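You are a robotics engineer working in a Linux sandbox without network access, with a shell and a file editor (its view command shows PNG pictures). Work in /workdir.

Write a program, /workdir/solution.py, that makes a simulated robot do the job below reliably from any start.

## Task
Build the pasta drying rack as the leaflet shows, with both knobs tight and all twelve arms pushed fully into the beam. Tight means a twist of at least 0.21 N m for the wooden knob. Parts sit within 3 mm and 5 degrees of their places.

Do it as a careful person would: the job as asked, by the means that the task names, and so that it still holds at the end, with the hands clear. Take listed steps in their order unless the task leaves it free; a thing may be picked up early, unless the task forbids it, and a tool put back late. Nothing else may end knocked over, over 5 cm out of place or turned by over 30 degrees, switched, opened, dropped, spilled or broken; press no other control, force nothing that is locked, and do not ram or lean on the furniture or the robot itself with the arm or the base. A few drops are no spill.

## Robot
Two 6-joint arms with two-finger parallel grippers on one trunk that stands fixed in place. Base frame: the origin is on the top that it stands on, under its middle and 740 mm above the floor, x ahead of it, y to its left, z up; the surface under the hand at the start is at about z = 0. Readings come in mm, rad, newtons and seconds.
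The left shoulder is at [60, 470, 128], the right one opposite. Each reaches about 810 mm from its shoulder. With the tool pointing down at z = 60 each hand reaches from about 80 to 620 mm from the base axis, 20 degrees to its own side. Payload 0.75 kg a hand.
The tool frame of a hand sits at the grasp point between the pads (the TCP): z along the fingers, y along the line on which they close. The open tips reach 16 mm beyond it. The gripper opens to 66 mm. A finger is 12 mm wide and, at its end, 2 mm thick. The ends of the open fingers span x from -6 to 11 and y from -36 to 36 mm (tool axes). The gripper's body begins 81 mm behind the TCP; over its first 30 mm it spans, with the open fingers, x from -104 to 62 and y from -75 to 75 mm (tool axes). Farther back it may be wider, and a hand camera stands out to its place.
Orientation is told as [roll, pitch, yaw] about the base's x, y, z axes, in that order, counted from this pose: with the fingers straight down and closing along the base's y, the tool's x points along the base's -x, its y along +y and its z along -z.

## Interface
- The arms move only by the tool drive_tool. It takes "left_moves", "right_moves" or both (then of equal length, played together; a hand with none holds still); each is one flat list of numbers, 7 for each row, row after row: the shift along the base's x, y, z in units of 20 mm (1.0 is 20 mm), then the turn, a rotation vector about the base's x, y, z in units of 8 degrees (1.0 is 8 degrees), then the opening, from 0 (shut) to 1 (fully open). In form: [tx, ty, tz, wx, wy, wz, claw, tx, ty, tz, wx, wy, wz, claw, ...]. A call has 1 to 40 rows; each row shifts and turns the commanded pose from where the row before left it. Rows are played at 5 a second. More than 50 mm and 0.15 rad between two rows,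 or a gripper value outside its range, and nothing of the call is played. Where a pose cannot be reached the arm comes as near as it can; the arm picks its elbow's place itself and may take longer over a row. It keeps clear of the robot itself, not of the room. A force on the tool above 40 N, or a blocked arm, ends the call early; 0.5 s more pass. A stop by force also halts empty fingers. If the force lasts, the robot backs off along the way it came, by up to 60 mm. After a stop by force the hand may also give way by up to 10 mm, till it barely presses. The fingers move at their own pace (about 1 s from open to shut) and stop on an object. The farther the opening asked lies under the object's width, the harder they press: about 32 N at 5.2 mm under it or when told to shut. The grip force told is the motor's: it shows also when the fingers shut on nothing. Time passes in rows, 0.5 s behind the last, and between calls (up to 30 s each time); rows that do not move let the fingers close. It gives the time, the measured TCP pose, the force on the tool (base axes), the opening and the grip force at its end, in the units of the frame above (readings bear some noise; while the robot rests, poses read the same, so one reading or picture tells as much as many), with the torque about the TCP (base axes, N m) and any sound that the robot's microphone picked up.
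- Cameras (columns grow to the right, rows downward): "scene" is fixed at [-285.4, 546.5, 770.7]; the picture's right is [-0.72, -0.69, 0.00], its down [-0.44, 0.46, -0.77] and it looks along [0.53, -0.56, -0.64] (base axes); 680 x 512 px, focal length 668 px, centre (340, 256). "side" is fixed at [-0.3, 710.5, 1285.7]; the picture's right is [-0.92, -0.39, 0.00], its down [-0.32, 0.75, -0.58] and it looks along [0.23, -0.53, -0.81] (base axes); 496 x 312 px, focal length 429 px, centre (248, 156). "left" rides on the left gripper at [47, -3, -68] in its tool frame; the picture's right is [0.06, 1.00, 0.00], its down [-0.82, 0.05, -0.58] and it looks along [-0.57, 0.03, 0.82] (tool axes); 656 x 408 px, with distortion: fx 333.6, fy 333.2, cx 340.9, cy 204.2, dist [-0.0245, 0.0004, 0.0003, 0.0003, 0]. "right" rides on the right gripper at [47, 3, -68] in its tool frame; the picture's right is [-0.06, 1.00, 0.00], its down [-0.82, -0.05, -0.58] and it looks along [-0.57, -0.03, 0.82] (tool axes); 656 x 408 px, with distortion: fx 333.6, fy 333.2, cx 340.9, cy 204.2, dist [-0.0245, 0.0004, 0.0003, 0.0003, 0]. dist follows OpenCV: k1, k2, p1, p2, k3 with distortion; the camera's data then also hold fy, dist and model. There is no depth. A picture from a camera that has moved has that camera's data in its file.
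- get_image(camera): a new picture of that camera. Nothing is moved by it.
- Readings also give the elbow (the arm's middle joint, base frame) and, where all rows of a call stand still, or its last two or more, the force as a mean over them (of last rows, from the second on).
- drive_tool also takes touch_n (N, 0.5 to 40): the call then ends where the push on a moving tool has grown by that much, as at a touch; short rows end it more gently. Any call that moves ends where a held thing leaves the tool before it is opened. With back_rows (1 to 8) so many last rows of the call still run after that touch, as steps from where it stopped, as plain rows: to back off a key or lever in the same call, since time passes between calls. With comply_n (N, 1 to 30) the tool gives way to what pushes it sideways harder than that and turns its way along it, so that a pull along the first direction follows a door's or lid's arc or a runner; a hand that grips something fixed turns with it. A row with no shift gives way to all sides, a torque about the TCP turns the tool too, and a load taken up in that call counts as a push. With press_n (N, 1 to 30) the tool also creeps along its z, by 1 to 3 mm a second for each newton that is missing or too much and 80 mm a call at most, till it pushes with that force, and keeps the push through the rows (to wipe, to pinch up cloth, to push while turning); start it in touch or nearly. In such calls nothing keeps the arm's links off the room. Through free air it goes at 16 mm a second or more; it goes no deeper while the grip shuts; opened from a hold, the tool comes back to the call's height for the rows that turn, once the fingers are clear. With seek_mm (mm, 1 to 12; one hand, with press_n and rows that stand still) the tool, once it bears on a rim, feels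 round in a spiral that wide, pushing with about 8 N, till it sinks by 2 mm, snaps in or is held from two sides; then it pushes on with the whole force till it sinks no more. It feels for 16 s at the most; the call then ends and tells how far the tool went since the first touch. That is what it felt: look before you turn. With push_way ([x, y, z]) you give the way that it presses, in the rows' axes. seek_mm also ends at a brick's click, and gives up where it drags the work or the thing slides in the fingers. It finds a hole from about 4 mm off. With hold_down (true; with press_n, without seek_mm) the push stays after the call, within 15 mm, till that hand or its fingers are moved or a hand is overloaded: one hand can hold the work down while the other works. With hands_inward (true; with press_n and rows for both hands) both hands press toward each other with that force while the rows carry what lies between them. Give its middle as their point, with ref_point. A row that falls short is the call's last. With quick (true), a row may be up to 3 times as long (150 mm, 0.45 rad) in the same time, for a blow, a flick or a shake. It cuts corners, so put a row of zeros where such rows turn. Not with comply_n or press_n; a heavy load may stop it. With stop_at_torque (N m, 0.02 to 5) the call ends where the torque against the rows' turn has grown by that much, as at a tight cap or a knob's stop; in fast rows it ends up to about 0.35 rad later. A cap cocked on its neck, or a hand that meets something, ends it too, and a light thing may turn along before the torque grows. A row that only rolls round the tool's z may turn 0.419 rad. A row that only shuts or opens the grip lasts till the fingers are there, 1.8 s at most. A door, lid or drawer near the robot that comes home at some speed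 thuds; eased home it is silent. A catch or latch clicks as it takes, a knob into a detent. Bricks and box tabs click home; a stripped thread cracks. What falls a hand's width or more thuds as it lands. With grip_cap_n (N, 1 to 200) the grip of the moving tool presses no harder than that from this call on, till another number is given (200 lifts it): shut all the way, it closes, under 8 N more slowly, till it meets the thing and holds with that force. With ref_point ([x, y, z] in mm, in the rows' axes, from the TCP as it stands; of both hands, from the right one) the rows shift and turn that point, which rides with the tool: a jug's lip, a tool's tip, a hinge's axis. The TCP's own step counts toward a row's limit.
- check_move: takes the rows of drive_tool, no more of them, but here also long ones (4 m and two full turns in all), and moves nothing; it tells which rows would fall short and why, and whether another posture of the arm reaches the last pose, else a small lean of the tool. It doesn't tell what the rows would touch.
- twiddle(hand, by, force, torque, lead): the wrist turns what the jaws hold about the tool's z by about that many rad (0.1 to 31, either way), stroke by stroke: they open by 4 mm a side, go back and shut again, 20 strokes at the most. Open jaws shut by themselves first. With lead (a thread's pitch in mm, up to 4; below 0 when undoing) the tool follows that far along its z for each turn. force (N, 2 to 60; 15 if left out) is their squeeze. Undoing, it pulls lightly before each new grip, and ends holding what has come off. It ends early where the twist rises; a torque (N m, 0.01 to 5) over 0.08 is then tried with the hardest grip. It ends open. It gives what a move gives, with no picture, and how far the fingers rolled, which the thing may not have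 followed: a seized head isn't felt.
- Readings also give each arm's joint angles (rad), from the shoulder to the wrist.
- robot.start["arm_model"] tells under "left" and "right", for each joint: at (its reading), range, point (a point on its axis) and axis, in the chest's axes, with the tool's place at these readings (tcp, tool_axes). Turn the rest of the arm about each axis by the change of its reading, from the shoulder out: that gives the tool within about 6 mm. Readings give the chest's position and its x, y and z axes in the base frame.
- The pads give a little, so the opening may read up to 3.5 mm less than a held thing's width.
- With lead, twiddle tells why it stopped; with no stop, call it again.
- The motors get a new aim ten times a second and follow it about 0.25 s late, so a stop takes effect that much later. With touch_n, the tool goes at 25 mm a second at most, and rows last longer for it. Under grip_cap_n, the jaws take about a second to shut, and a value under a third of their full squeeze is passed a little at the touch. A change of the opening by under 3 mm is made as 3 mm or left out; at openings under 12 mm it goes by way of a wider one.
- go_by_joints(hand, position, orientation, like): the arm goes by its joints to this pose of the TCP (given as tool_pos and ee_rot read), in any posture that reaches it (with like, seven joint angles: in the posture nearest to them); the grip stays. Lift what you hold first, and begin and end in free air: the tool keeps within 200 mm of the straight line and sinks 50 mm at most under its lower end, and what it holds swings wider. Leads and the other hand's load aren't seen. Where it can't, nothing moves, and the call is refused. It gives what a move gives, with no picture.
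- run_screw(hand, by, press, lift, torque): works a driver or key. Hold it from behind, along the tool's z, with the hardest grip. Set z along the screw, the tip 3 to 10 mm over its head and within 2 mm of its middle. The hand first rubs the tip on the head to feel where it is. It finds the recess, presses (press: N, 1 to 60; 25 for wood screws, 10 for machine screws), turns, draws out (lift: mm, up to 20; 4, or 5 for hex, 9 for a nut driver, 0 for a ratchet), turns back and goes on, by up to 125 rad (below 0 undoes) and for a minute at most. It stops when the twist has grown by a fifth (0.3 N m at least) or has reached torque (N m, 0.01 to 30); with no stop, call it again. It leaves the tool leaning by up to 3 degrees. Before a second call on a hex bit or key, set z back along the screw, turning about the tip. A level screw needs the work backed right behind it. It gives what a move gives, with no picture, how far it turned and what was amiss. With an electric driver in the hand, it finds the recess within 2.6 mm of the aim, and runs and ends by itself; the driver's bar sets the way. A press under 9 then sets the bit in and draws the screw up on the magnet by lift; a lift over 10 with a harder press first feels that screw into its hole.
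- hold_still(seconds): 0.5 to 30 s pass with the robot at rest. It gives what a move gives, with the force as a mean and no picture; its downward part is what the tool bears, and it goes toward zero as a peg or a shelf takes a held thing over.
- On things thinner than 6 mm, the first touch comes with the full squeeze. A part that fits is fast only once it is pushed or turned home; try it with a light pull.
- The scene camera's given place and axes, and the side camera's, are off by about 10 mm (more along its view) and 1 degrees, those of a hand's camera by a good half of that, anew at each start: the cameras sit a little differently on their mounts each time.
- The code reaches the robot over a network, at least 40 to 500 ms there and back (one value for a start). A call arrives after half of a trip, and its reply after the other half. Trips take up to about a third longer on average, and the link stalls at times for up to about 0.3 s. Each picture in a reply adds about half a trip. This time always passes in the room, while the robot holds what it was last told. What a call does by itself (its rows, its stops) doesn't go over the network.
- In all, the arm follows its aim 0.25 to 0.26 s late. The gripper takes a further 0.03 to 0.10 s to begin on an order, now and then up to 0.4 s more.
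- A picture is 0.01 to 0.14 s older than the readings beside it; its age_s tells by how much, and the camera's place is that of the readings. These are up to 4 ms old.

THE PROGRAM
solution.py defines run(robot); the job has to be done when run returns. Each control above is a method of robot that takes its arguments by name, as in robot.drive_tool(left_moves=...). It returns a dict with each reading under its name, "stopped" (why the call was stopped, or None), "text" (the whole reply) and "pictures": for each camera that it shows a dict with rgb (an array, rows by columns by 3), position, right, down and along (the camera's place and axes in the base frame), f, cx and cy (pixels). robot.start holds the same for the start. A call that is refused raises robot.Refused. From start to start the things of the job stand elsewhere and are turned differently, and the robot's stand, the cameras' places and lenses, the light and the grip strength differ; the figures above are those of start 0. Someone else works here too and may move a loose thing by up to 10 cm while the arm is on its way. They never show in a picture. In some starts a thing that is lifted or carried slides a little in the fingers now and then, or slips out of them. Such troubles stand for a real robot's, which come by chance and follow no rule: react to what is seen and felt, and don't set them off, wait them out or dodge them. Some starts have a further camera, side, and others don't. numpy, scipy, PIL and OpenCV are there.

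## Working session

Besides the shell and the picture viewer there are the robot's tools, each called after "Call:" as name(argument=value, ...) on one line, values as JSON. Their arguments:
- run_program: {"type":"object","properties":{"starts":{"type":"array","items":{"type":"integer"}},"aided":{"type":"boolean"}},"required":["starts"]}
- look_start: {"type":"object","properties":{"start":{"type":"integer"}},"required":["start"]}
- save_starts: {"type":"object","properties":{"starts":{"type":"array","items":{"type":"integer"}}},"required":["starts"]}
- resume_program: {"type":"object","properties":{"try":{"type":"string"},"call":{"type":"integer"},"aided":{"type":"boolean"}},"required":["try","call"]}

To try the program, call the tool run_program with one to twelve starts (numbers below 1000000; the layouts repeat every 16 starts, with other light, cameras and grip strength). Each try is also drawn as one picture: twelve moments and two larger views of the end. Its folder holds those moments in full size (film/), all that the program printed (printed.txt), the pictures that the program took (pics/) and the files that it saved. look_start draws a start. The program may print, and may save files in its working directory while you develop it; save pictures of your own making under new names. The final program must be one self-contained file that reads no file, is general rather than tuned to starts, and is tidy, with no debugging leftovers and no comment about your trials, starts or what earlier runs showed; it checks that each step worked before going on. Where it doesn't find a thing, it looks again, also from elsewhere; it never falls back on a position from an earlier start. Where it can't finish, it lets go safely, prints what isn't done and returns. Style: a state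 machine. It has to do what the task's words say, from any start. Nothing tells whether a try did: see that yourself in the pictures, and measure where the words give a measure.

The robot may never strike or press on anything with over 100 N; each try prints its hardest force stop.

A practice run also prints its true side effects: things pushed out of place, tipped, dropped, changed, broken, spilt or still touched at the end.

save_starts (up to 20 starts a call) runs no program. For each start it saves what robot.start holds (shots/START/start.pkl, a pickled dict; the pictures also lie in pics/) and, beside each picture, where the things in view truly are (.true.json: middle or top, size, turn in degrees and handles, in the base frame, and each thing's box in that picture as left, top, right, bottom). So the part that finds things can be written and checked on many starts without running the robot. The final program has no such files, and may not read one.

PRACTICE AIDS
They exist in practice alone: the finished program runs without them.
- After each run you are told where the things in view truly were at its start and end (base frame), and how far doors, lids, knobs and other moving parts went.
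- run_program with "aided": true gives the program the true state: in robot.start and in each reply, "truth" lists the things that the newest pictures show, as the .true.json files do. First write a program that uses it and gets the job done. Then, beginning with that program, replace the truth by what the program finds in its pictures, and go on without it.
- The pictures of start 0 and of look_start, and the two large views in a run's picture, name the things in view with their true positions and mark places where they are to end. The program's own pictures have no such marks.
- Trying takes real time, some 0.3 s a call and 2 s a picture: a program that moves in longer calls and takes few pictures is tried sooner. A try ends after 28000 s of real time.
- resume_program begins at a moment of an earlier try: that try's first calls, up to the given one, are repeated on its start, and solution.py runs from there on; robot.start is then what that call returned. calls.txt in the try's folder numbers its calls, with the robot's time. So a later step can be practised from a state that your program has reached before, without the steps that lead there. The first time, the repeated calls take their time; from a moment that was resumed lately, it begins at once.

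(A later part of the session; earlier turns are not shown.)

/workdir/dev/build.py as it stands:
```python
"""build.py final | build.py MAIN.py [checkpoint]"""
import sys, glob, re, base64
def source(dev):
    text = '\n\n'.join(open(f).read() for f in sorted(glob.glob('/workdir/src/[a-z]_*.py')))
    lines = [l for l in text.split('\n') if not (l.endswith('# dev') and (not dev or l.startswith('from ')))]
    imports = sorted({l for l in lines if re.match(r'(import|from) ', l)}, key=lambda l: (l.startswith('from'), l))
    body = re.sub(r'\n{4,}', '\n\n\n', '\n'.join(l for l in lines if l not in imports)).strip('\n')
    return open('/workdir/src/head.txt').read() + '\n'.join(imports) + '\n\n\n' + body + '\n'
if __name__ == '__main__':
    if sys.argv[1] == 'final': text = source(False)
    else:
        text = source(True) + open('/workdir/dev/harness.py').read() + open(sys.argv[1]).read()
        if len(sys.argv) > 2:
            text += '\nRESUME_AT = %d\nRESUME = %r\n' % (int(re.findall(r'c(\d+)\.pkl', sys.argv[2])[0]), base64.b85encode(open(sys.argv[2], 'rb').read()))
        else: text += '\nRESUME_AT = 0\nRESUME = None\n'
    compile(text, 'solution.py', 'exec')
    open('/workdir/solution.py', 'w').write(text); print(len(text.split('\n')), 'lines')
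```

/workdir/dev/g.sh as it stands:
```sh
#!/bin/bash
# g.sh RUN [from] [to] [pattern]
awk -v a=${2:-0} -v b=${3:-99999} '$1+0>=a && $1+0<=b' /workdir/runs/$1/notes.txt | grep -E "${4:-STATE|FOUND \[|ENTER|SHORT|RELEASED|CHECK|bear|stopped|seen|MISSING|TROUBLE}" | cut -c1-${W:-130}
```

View /workdir/runs/049_start27/film.png

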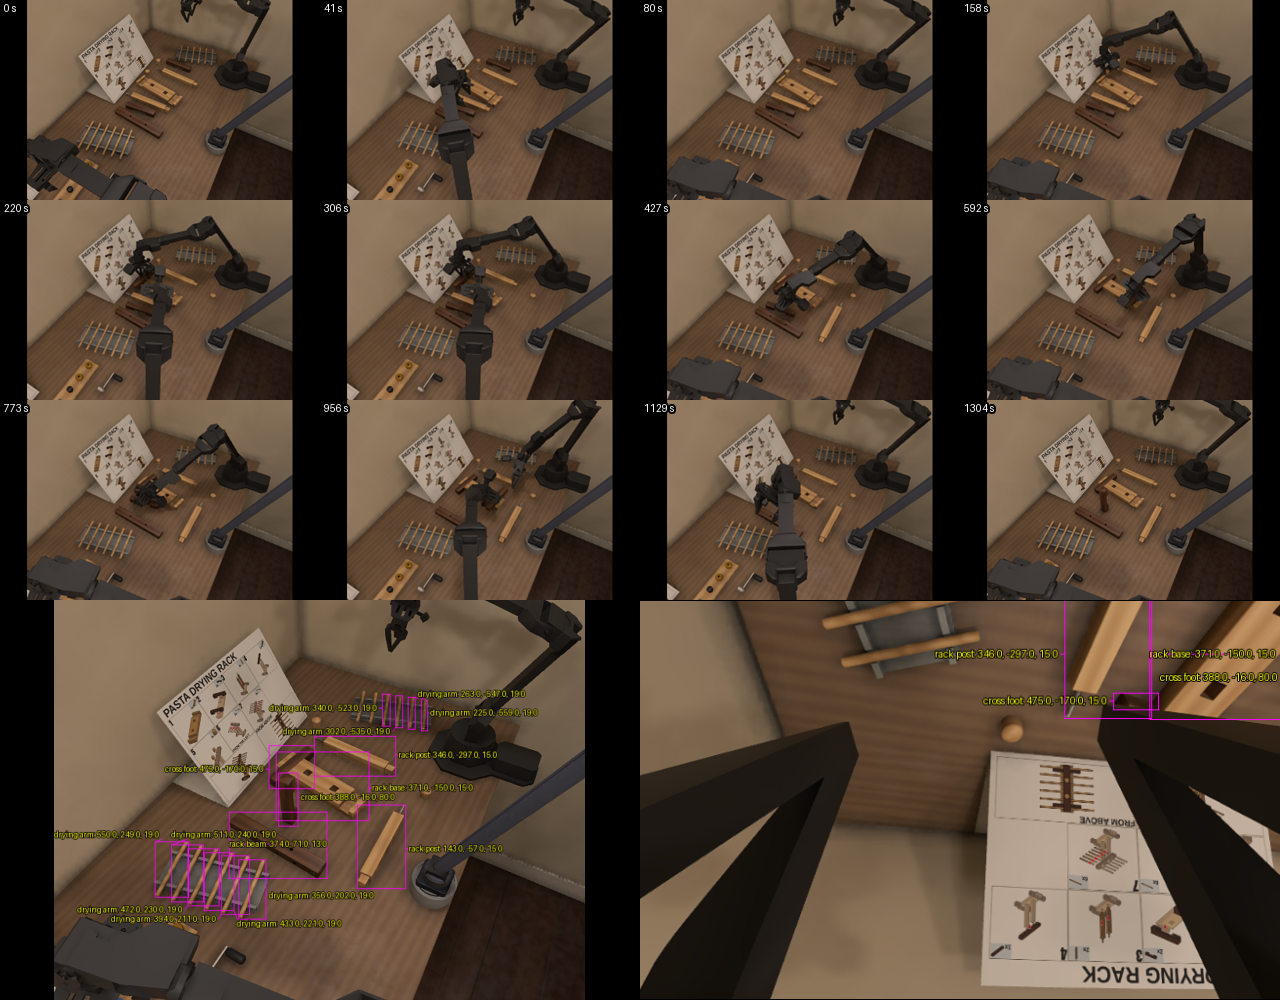

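```bash
cd /workdir && W=170 dev/g.sh 049_start27 206 253 '.' | grep -v residual | sed -n 1,130p; cat dev/load.py
```

```text
206 drive_tool {'right_moves': 7} t433.1 p[392.7, 4.9, 94.3] F[-0.2, 0.6, -8.1] M[0.18, -0.19, 0.1] gap28.9 
206 STATE insert foot 1
207 drive_tool {'right_moves': 17} t437.5 p[272.7, -115.0, 82.4] F[0.7, 2.1, 4.5] M[-0.23, 0.19, -0.11] gap28.9 
208 picture right
208   follow right base 10 n115 s1.00 p1.00 e1.00 ok  [-0.8 -0.3 0.9 | -0.1 0.0 0.0] chi 3
208   follow right foot 14 n72 s1.00 p1.00 e9.00 ok  [0.0 -0.0 -0.1 | 0.0 -0.1 0.1] chi 0
208   seen [0.6 -1.6 28.9 | -4.9 12.0 0.2]
209 drive_tool {'right_moves': 1} t440.0 p[276.7, -122.4, 70.5] F[4.9, 11.0, 0.0] M[-0.15, 0.16, -0.09] gap28.9 
210 picture right
210   follow right base 10 n159 s0.97 p0.98 e1.00 ok  [-0.0 -0.2 -0.1 | -0.2 -0.1 -0.2] chi 4
210   follow right foot 14 n72 s1.00 p1.00 e9.00 ok  [-0.0 -0.0 -0.0 | 0.0 0.0 0.0] chi 0
210   seen [-4.6 4.8 16.7 | -5.2 11.9 -0.1]
210   settle right [-0.6 -0.1 0.3 | -0.2 -0.0 0.1]
211 drive_tool {'right_moves': 6} t443.0 p[276.5, -123.9, 59.7] F[0.2, 1.5, 3.9] M[-0.2, 0.17, -0.09] gap28.9 
211   bear [-4  5  6] (-5, 12, 0) [0 0 0] [-4.5 6.3 6.2 | -4.9 12.0 -0.1]
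212 drive_tool {'right_moves': 5} t444.9 p[278.2, -119.1, 59.5] F[-4.2, -13.2, -2.1] M[0.26, -0.08, 0.1] gap28.9 
212   bear [-4.  -1.5  6. ] (-5, 12, 0) [0 0 0] [-5.1 1.3 6.3 | -4.7 12.0 -0.2]
213 drive_tool {'right_moves': 8} t447.4 p[278.4, -116.2, 46.0] F[-5.1, -13.2, -0.9] M[0.32, 0.05, 0.04] gap28.9 
213   bear [-4.  -1.5 -3.5] (0, 12, 0) [0 0 0] [-3.9 0.4 -3.2 | 0.2 12.1 -0.1]
214 drive_tool {'right_moves': 5} t449.3 p[274.3, -117.5, 46.7] F[7.9, 15.5, -2.9] M[-0.27, 0.11, -0.07] gap28.9 
214   bear [ 2.   1.5 -3.5] (0, 12, 0) [0.2 0.  0. ] [-0.2 2.3 -2.7 | -0.1 12.3 -0.4]
215 drive_tool {'right_moves': 4} t451.1 p[274.3, -117.3, 45.6] F[-3.9, -13.7, 0.0] M[0.25, -0.01, 0.04] gap28.9 
215   bear [ 2.5 -1.  -3.5] (0, 12, 0) [0.2 0.  0. ] [-0.1 2.2 -3.6 | 0.2 12.2 -0.4]
216 drive_tool {'right_moves': 15} t455.0 p[276.7, -116.8, 46.7] F[-5.9, -9.8, 5.7] M[-0.12, -0.28, 0.02] gap28.9 
216   bear [ 3.  -1.  -3.5] (-1, 0, 0) [ 0.2  0.  -0.5] [1.9 0.7 -0.3 | -0.9 0.4 -0.4]
217 drive_tool {'right_moves': 5} t456.9 p[276.9, -116.6, 46.4] F[-7.2, -13.4, 5.1] M[0.34, -0.13, -0.23] gap28.9 
217   bear [ 1.5  0.  -3.5] (0, 0, 2) [ 0  0 -1] [1.1 0.8 -0.1 | -0.1 0.7 0.5]
218 drive_tool {'right_moves': 8} t459.4 p[279.2, -116.9, 46.3] F[-6.4, -11.0, 3.4] M[0.07, -0.21, 0.13] gap29.2 
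218   bear [ 1.   0.  -3.5] (0, 0, -2) [ 0  0 -1] [1.0 -0.0 0.1 | -0.1 0.1 -2.0]
219 drive_tool {'right_moves': 6} t461.5 p[279.2, -116.9, 46.1] F[1.7, 4.5, 18.4] M[-0.54, 0.18, -0.32] gap29.2 
219   bear [ 0.5  0.  -5. ] (0, 0, 0) [ 0  0 -3] [0.6 0.0 -0.3 | -0.4 0.4 -1.6]
220 picture right
220   follow right base 10 n124 s1.00 p1.00 e1.00 ok  [-3.3 -0.5 -0.1 | -0.1 0.0 0.1] chi 11
220   follow right foot 14 n72 s1.00 p1.00 e9.00 ok  [0.0 0.0 0.0 | 0.0 -0.1 -0.2] chi 3
220   seen [-2.4 -0.7 -0.2 | -0.3 0.4 -1.8]
220 ENTER foot [-2.4 -0.7 -0.2 | -0.3 0.4 -1.8]
221 drive_tool {'right_moves': 10} t465.3 p[277.4, -117.9, 65.4] F[0.8, 0.7, -8.0] M[0.24, -0.18, 0.03] gap29.2 
221   bear [-2.4 -0.7 20. ] (0, 0, 0) (0, 0, 0) [-1.9 1.4 19.4 | 0.1 -0.1 0.1]
222 picture right
222   follow right base 10 n99 s1.00 p1.00 e1.00 ok  [-0.6 -0.1 -0.3 | -0.1 -0.3 -0.0] chi 8
222   follow right foot 14 n72 s1.00 p1.00 e9.00 ok  [0.0 0.0 0.0 | 0.0 -0.0 -0.2] chi 2
222   seen [-2.6 1.4 20.0 | 0.1 -0.2 0.1]
222 TRIAL foot 0 0 1 0 -0.35
223 drive_tool {'right_moves': 8} t468.6 p[273.2, -121.1, 71.0] F[6.6, 14.5, -1.7] M[-0.2, 0.22, -0.1] gap29.2 
224 picture right
224   follow right base 10 n164 s0.96 p0.98 e1.00 ok  [-0.5 -0.1 0.8 | -0.1 -0.1 -0.0] chi 3
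224   follow right foot 14 n72 s1.00 p1.00 e9.00 ok  [0.0 0.1 0.0 | 0.0 -0.0 -0.1] chi 1
224   seen [-3.8 3.9 18.1 | -5.1 11.8 -0.0]
224   settle right [-0.1 -1.1 -1.1 | -0.1 -0.2 0.0]
225 drive_tool {'right_moves': 1} t470.6 p[274.1, -122.9, 70.0] F[6.1, 13.6, -2.5] M[-0.19, 0.15, -0.09] gap29.2 
225   settle right [-0.9 0.6 -0.1 | 0.1 0.3 0.2]
226 drive_tool {'right_moves': 7} t472.9 p[273.3, -122.9, 57.8] F[1.3, 2.1, 4.6] M[-0.18, 0.2, -0.11] gap29.2 
226   bear [-4  5  6] (-5, 12, 0) [0 0 0] [-4.2 5.6 5.2 | -4.9 12.5 -0.2]
227 drive_tool {'right_moves': 5} t474.8 p[273.7, -117.9, 57.0] F[-4.6, -13.3, -0.9] M[0.21, -0.08, 0.07] gap29.2 
227   bear [-4.  -1.5  6. ] (-5, 12, 0) [0 0 0] [-3.7 0.7 4.4 | -4.7 12.5 -0.3]
228 drive_tool {'right_moves': 8} t477.2 p[275.4, -115.2, 44.8] F[-4.2, -11.6, -0.8] M[0.31, -0.01, 0.04] gap29.2 
228   bear [-4.  -1.5 -3.5] (0, 12, 0) [0 0 0] [-3.7 -0.6 -4.0 | 0.1 12.3 -0.3]
229 drive_tool {'right_moves': 6} t479.4 p[269.6, -116.3, 45.5] F[5.8, 8.7, -3.3] M[0.16, -0.09, 0.07] gap28.9 
229   bear [ 2.   1.5 -3.5] (0, 12, 0) [0.6 0.  0. ] [2.2 1.5 -3.4 | 0.0 12.0 -0.6]
230 drive_tool {'right_moves': 4} t481.1 p[268.4, -114.9, 45.6] F[-4.3, -12.8, 0.6] M[0.28, -0.04, 0.04] gap28.9 
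230   bear [ 2.5 -1.  -3.5] (0, 12, 0) [0.6 0.  0. ] [3.9 0.3 -3.2 | 0.2 11.7 -0.8]
231 drive_tool {'right_moves': 15} t485.0 p[272.3, -115.8, 46.0] F[-5.0, -10.1, 6.6] M[-0.06, -0.29, 0.07] gap29.2 
231   bear [ 3.  -1.  -3.5] (-1, 0, 0) [ 0.6  0.  -0.5] [4.0 -0.1 -0.6 | -0.8 0.0 -0.7]
232 drive_tool {'right_moves': 6} t487.1 p[272.5, -115.8, 45.7] F[-7.3, -13.7, 7.7] M[0.37, -0.09, -0.22] gap29.2 
232   bear [ 1.5  0.  -3.5] (0, 0, 2) [ 0  0 -1] [2.6 0.5 -0.4 | -0.0 0.7 0.7]
233 drive_tool {'right_moves': 8} t489.6 p[274.1, -115.7, 45.9] F[-7.3, -9.9, 9.0] M[-0.19, -0.12, 0.14] gap29.2 
233   bear [ 1.   0.  -3.5] (0, 0, -2) [ 0  0 -1] [3.2 -0.5 -0.0 | -0.0 0.2 -1.5]
234 drive_tool {'right_moves': 6} t491.7 p[274.2, -115.6, 45.8] F[0.7, 2.6, 20.8] M[-0.49, 0.27, -0.3] gap29.2 
234   bear [ 0.5  0.  -5. ] (0, 0, 0) [ 0  0 -3] [2.8 -0.6 -0.4 | -0.2 0.4 -1.3]
235 picture right
235   follow right base 10 n109 s0.55 p0.55 e0.39 ok  [0.3 0.3 0.4 | 0.0 -0.1 0.4] chi 3
235   follow right foot 14 n72 s1.00 p1.00 e9.00 ok  [-0.0 -0.0 0.1 | 0.0 -0.1 -0.1] chi 1
235   seen [3.3 -1.1 -0.6 | -0.1 0.4 -1.7]
235 ENTER foot [3.3 -1.1 -0.6 | -0.1 0.4 -1.7]
236 drive_tool {'right_moves': 11} t495.7 p[273.6, -115.4, 65.3] F[1.2, 2.9, -7.3] M[0.3, 0.02, -0.05] gap29.2 
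236   bear [ 3.3 -1.1 20. ] (0, 0, 0) (0, 0, 0) [2.8 -0.6 19.3 | 0.1 0.2 -0.2]
237 picture right
237   follow right post 12 n24 s1.00 p1.00 e9.00 ok  [-0.1 0.2 -0.1 | 0.0 -0.0 -0.1] chi 0
237   sense 371.40000000000015
237   follow right base 10 n101 s0.99 p1.00 e1.00 NO  [-5.8 -0.4 -0.4 | -0.1 -0.2 -0.4] chi 51
237   follow right foot 14 n72 s1.00 p1.00 e9.00 ok  [-0.0 0.0 0.1 | 0.0 -0.0 -0.1] chi 1
237   seen [2.9 -0.6 19.4 | 0.1 0.2 -0.2]
237 TRIAL foot 1 0 1 0 -0.35
238 drive_tool {'right_moves': 9} t499.3 p[277.8, -111.1, 67.9] F[-8.0, -14.4, -1.5] M[0.25, -0.23, 0.03] gap29.2 
239 picture right
239   follow right post 12 n49 s0.94 p0.53 e1.00 ok  [0.7 -0.1 0.3 | -0.0 -0.1 -0.0] chi 1
239   sense 371.40000000000015
239   follow right base 10 n137 s0.82 p0.81 e0.73 ok  [-0.7 0.0 -0.7 | 0.1 -0.1 -0.0] chi 5
239   follow right foot 14 n72 s1.00 p1.00 e9.00 ok  [-0.0 -0.0 0.0 | 0.0 -0.0 -0.1] chi 0
239   seen [-3.0 4.2 18.0 | -5.3 11.8 0.2]
239   settle right [-0.8 1.0 -1.0 | 0.3 0.1 -0.2]
240 drive_tool {'right_moves': 1} t501.3 p[277.1, -110.0, 66.0] F[5.7, 7.6, 1.5] M[-0.26, 0.04, 0.07] gap29.2 
240   settle right [-0.1 -0.1 0.8 | -0.0 -0.0 -0.0]
241 drive_tool {'right_moves': 5} t503.1 p[277.2, -109.3, 55.5] F[1.3, 3.4, 3.8] M[-0.26, 0.13, -0.01] gap29.2 
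241   bear [-4  5  6] (-5, 12, 0) [0 0 0] [-4.0 5.8 5.8 | -4.9 12.3 -0.0]
242 drive_tool {'right_moves': 6} t505.2 p[275.3, -114.9, 55.9] F[9.8, 17.2, -2.3] M[-0.19, 0.15, -0.05] gap29.2 
242   bear [-4.  -1.5  6. ] (-5, 12, 0) [0 0 0] [-4.8 0.0 6.3 | -4.7 12.1 0.0]
243 drive_tool {'right_moves': 8} t507.6 p[275.5, -117.3, 48.5] F[8.2, 13.4, 1.4] M[-0.45, 0.11, 0.01] gap29.2 
243   bear [-4.  -1.5 -3.5] (0, 12, 0) [0 0 0] [-3.9 -0.6 0.6 | 0.2 12.1 -0.0]
244 drive_tool {'right_moves': 5} t509.6 p[277.8, -116.1, 48.1] F[-11.2, -12.9, 5.6] M[0.07, -0.15, -0.07] gap29.2 
244   bear [ 2.   1.5 -3.5] (0, 12, 0) [0.2 0.  0. ] [-2.5 1.3 0.2 | -0.1 12.4 0.3]
245 drive_tool {'right_moves': 5} t511.4 p[280.7, -117.2, 48.5] F[7.7, 14.4, 0.8] M[-0.34, 0.25, -0.09] gap29.2 
245   bear [ 2.5 -1.  -3.5] (0, 12, 0) [0.2 0.  0. ] [1.0 0.7 0.5 | 0.3 11.9 -0.1]
246 drive_tool {'right_moves': 15} t515.3 p[279.5, -116.2, 45.7] F[6.3, 12.6, 1.7] M[-0.1, 0.21, -0.07] gap29.2 
246   bear [ 3.  -1.  -3.5] (-1, 0, 0) [ 0.2  0.  -0.5] [3.6 0.9 0.1 | -0.3 0.0 0.1]
247 drive_tool {'right_moves': 5} t517.2 p[278.6, -116.4, 45.7] F[5.9, 12.7, 2.8] M[-0.43, 0.2, -0.13] gap29.2 
247   bear [ 1.5  0.  -3.5] (0, 0, 2) [ 0  0 -1] [2.3 1.0 0.0 | 0.1 -0.4 1.6]
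248 drive_tool {'right_moves': 8} t519.8 p[278.8, -116.4, 45.7] F[-3.5, -7.9, 7.7] M[0.0, -0.23, 0.27] gap29.2 
248   bear [ 1.   0.  -3.5] (0, 0, -2) [ 0  0 -1] [3.5 0.6 0.2 | 0.5 0.0 -1.2]
249 drive_tool {'right_moves': 6} t521.8 p[278.7, -116.2, 45.6] F[4.9, 7.8, 14.0] M[-0.51, 0.15, -0.24] gap29.2 
249   bear [ 0.5  0.  -5. ] (0, 0, 0) [ 0  0 -3] [3.5 0.6 0.1 | 0.5 -0.2 -1.3]
250 picture right
250   follow right base 10 n121 s0.63 p0.61 e0.49 ok  [0.3 0.8 -0.5 | 0.0 -0.0 -0.2] chi 2
250   follow right foot 14 n72 s1.00 p1.00 e9.00 ok  [-0.0 -0.1 0.1 | 0.0 -0.1 0.0] chi 1
250   seen [3.1 -0.4 0.6 | 0.4 -0.3 -1.1]
250 ENTER foot [3.1 -0.4 0.6 | 0.4 -0.3 -1.1]
251 drive_tool {'right_moves': 10} t525.6 p[279.2, -116.8, 65.4] F[0.6, 2.2, -6.1] M[0.1, 0.07, -0.02] gap29.2 
251   bear [ 3.1 -0.4 20. ] (0, 0, 0) (0, 0, 0) [3.2 -0.9 20.0 | 0.0 0.2 0.1]
252 picture right
252   follow right base 10 n151 s1.00 p1.00 e1.00 ok  [-4.6 -0.9 0.3 | -0.1 -0.0 0.1] chi 30
252   follow right foot 14 n73 s1.00 p1.00 e9.00 ok  [-0.0 -0.0 0.1 | 0.0 -0.0 0.1] chi 1
252   seen [7.5 -0.0 19.9 | 0.0 0.2 0.0]
252 TRIAL foot 0 0 1 1 0.35
253 drive_tool {'right_moves': 9} t529.1 p[273.0, -109.6, 65.6] F[-7.8, -14.2, -0.5] M[0.2, -0.27, 0.0] gap29.2 
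"""from load import *; job = load('017_start14', 326): the current sources with a checkpoint."""
import sys, os, re
sys.path.insert(0, '/workdir/dev')
import build
exec(compile(build.source(True) + open('/workdir/dev/harness.py').read(), 'src', 'exec'), globals())
Dev.out = sys.stdout; Dev.save_pics = False
def load(run, n): return restore(open(f'/workdir/runs/{run}/c{n:04d}.pkl', 'rb').read(), None)
import glob, json
def picture(run, n):
    """The picture of call n, and the last readings before it."""
    log = pickle.load(open(f'/workdir/runs/{run}/log.pkl', 'rb'))
    shots = [(k, kw['camera'], e) for k, c, kw, e in log if c == 'get_image']
    files = sorted(glob.glob(f'/workdir/runs/{run}/pics/*.png'), key=lambda f: int(os.path.basename(f).split('_')[0]))[-len(shots):]
    for (k, cam, e), f in zip(shots, files):
        if k == n:
            assert cam in f, (f, cam)
            return cam, dict(e['pictures'][cam], rgb=cv2.imread(f)[..., ::-1]), [e for j, c, kw, e in log if j <= n and 'left_tool_pos' in e][-1]
def sight_at(job, run, n):
    cam, pic, reading = picture(run, n)
    for hand in job.room.hands: hand.read(reading)
    return Sight(job.room, cam, pic)
```

```bash
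cd /workdir && cat src/b_shapes.py | sed -n 1,100p; cat dev/build.py
```

```text
from a_geometry import *  # dev


# ---------------------------------------------------------------- the parts' shapes

class Shape:
    """Edges to look for, and solids that hide things, in a part's own axes."""

    def __init__(self):
        self.lines = []   # from, to, the normals of the two faces, the way to the darker side
        self.rings = []   # centre, outward axis, radius, the slopes of the two faces, whether it rims a dark hole
        self.cones = []   # from, to, the radius at either
        self.rods = []    # from, to, radius
        self.boxes = []   # low corner, high corner

    def line(self, a, b, n1, n2, dark=(0, 0, 0)):
        self.lines.append(np.array([a, b, n1, n2, dark], float))

    def box(self, low, high):
        self.boxes.append(np.array([low, high], float))

    def prism(self, outline, half):
        """Edges of a counter-clockwise (x, z) outline drawn out along y."""
        points = [np.array([x, 0, z], float) for x, z in outline]
        sides = list(zip(points, points[1:] + points[:1]))
        normals = [unit(np.cross(EY, b - a)) for a, b in sides]
        for i, (a, b) in enumerate(sides):
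            self.line(a - half * EY, a + half * EY, normals[i], normals[i - 1])
            for s in (-1, 1):
                self.line(a + s * half * EY, b + s * half * EY, normals[i], s * EY)

    def block(self, x0, x1, half, z0, z1):
        self.prism([(x0, z0), (x1, z0), (x1, z1), (x0, z1)], half)
        self.box((x0, -half, z0), (x1, half, z1))

    def ring(self, centre, axis, radius, slopes=(0, 90), hole=False):
        self.rings.append((np.array(centre, float), np.array(axis, float), radius, np.multiply(slopes, DEG), hole))

    def rod(self, a, b, radius, bevel):
        a, b = np.array(a, float), np.array(b, float)
        self.rods.append((a, b, radius))
        self.cones.append((a, b, radius, radius))
        self.ring(a, unit(a - b), radius - bevel)
        self.ring(b, unit(b - a), radius - bevel)

    def balls(self):
        """Rows of x, y, z and radius that roughly fill the shape."""
        out = []
        for low, high in self.boxes:
            radius = min(high - low) / 2
            counts = np.ceil((high - low - 2 * radius) / (1.6 * radius) - 0.01).astype(int) + 1
            grid = np.meshgrid(*[np.linspace(a + radius, b - radius, n) for a, b, n in zip(low, high, counts)])
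            out += [(*p, 1.25 * radius) for p in np.reshape(grid, (3, -1)).T]
        for a, b, radius in self.rods:
            inset = min(radius, norm(b - a) / 2) * unit(b - a)
            out += [(*p, 1.2 * radius) for p in np.linspace(a + inset, b - inset, int(norm(b - a) / 14) + 1)]
        return np.array(out)


# Long parts lie along their own x. Outer sizes are those that show, a little inside the rounded edges.
SLOT_X, POST_X = 105.0, 46.0
ARM_XS = (-115.0, -69.0, -23.0, 23.0, 69.0, 115.0)
TENON, STUD = 22.0, 40.0


def base_shape():
    s = Shape()
    a, b, end, m = SLOT_X - 15.35, SLOT_X + 15.2, 134.2, 10.05
    s.prism([(-end, -14.3), (end, -14.3), (end, 15), (b, 15), (b, 0.4), (a, 0.4), (a, 15),
             (-a, 15), (-a, 0.4), (-b, 0.4), (-b, 15), (-end, 15)], 34.7)
    for x0, x1, top in ((-end, end, 0.4), (-a, a, 15), (b, end, 15), (-end, -b, 15)):
        s.box((x0, -34.7, -14.3), (x1, 34.7, top))
    for x in (-POST_X, POST_X):
        for out in (EX, EY, -EX, -EY):
            middle, along = np.array([x, 0, 15]) + m * out, np.cross(EZ, out)
            s.line(middle - m * along, middle + m * along, EZ, EZ, -out)
    return s


def foot_shape():
    s = Shape()
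    n, end, low, high = 35.4, 79.7, -14.3, 14.7
    s.prism([(-end, low), (-n, low), (-n, -0.6), (n, -0.6), (n, low), (end, low), (end, high), (-end, high)], 14.55)
    for x0, x1, bottom in ((-end, end, -0.6), (-end, -n, low), (n, end, low)):
        s.box((x0, -14.55, bottom), (x1, 14.55, high))
    return s


def post_shape():
    s = Shape()
    s.block(-99.7, 99.7, 14.7, -14.7, 14.7)
    s.block(-100 - TENON, -99.7, 9.85, -9.85, 9.85)
    s.rod((99.7, 0, 0), (99.7 + STUD, 0, 0), 3.8, 0.7)
    return s


def beam_shape():
    s = Shape()
    s.block(-134.7, 134.7, 19.45, -12.7, 12.4)
    for side in (-1, 1):
"""build.py final | build.py MAIN.py [checkpoint]"""
import sys, glob, re, base64
def source(dev):
    text = '\n\n'.join(open(f).read() for f in sorted(glob.glob('/workdir/src/[a-z]_*.py')))
    lines = [l for l in text.split('\n') if not (l.endswith('# dev') and (not dev or l.startswith('from ')))]
    imports = sorted({l for l in lines if re.match(r'(import|from) ', l)}, key=lambda l: (l.startswith('from'), l))
    body = re.sub(r'\n{4,}', '\n\n\n', '\n'.join(l for l in lines if l not in imports)).strip('\n')
    return open('/workdir/src/head.txt').read() + '\n'.join(imports) + '\n\n\n' + body + '\n'
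if __name__ == '__main__':
    if sys.argv[1] == 'final': text = source(False)
    else:
        text = source(True) + open('/workdir/dev/harness.py').read() + open(sys.argv[1]).read()
        if len(sys.argv) > 2:
            text += '\nRESUME_AT = %d\nRESUME = %r\n' % (int(re.findall(r'c(\d+)\.pkl', sys.argv[2])[0]), base64.b85encode(open(sys.argv[2], 'rb').read()))
        else: text += '\nRESUME_AT = 0\nRESUME = None\n'
    compile(text, 'solution.py', 'exec')
    open('/workdir/solution.py', 'w').write(text); print(len(text.split('\n')), 'lines')
```

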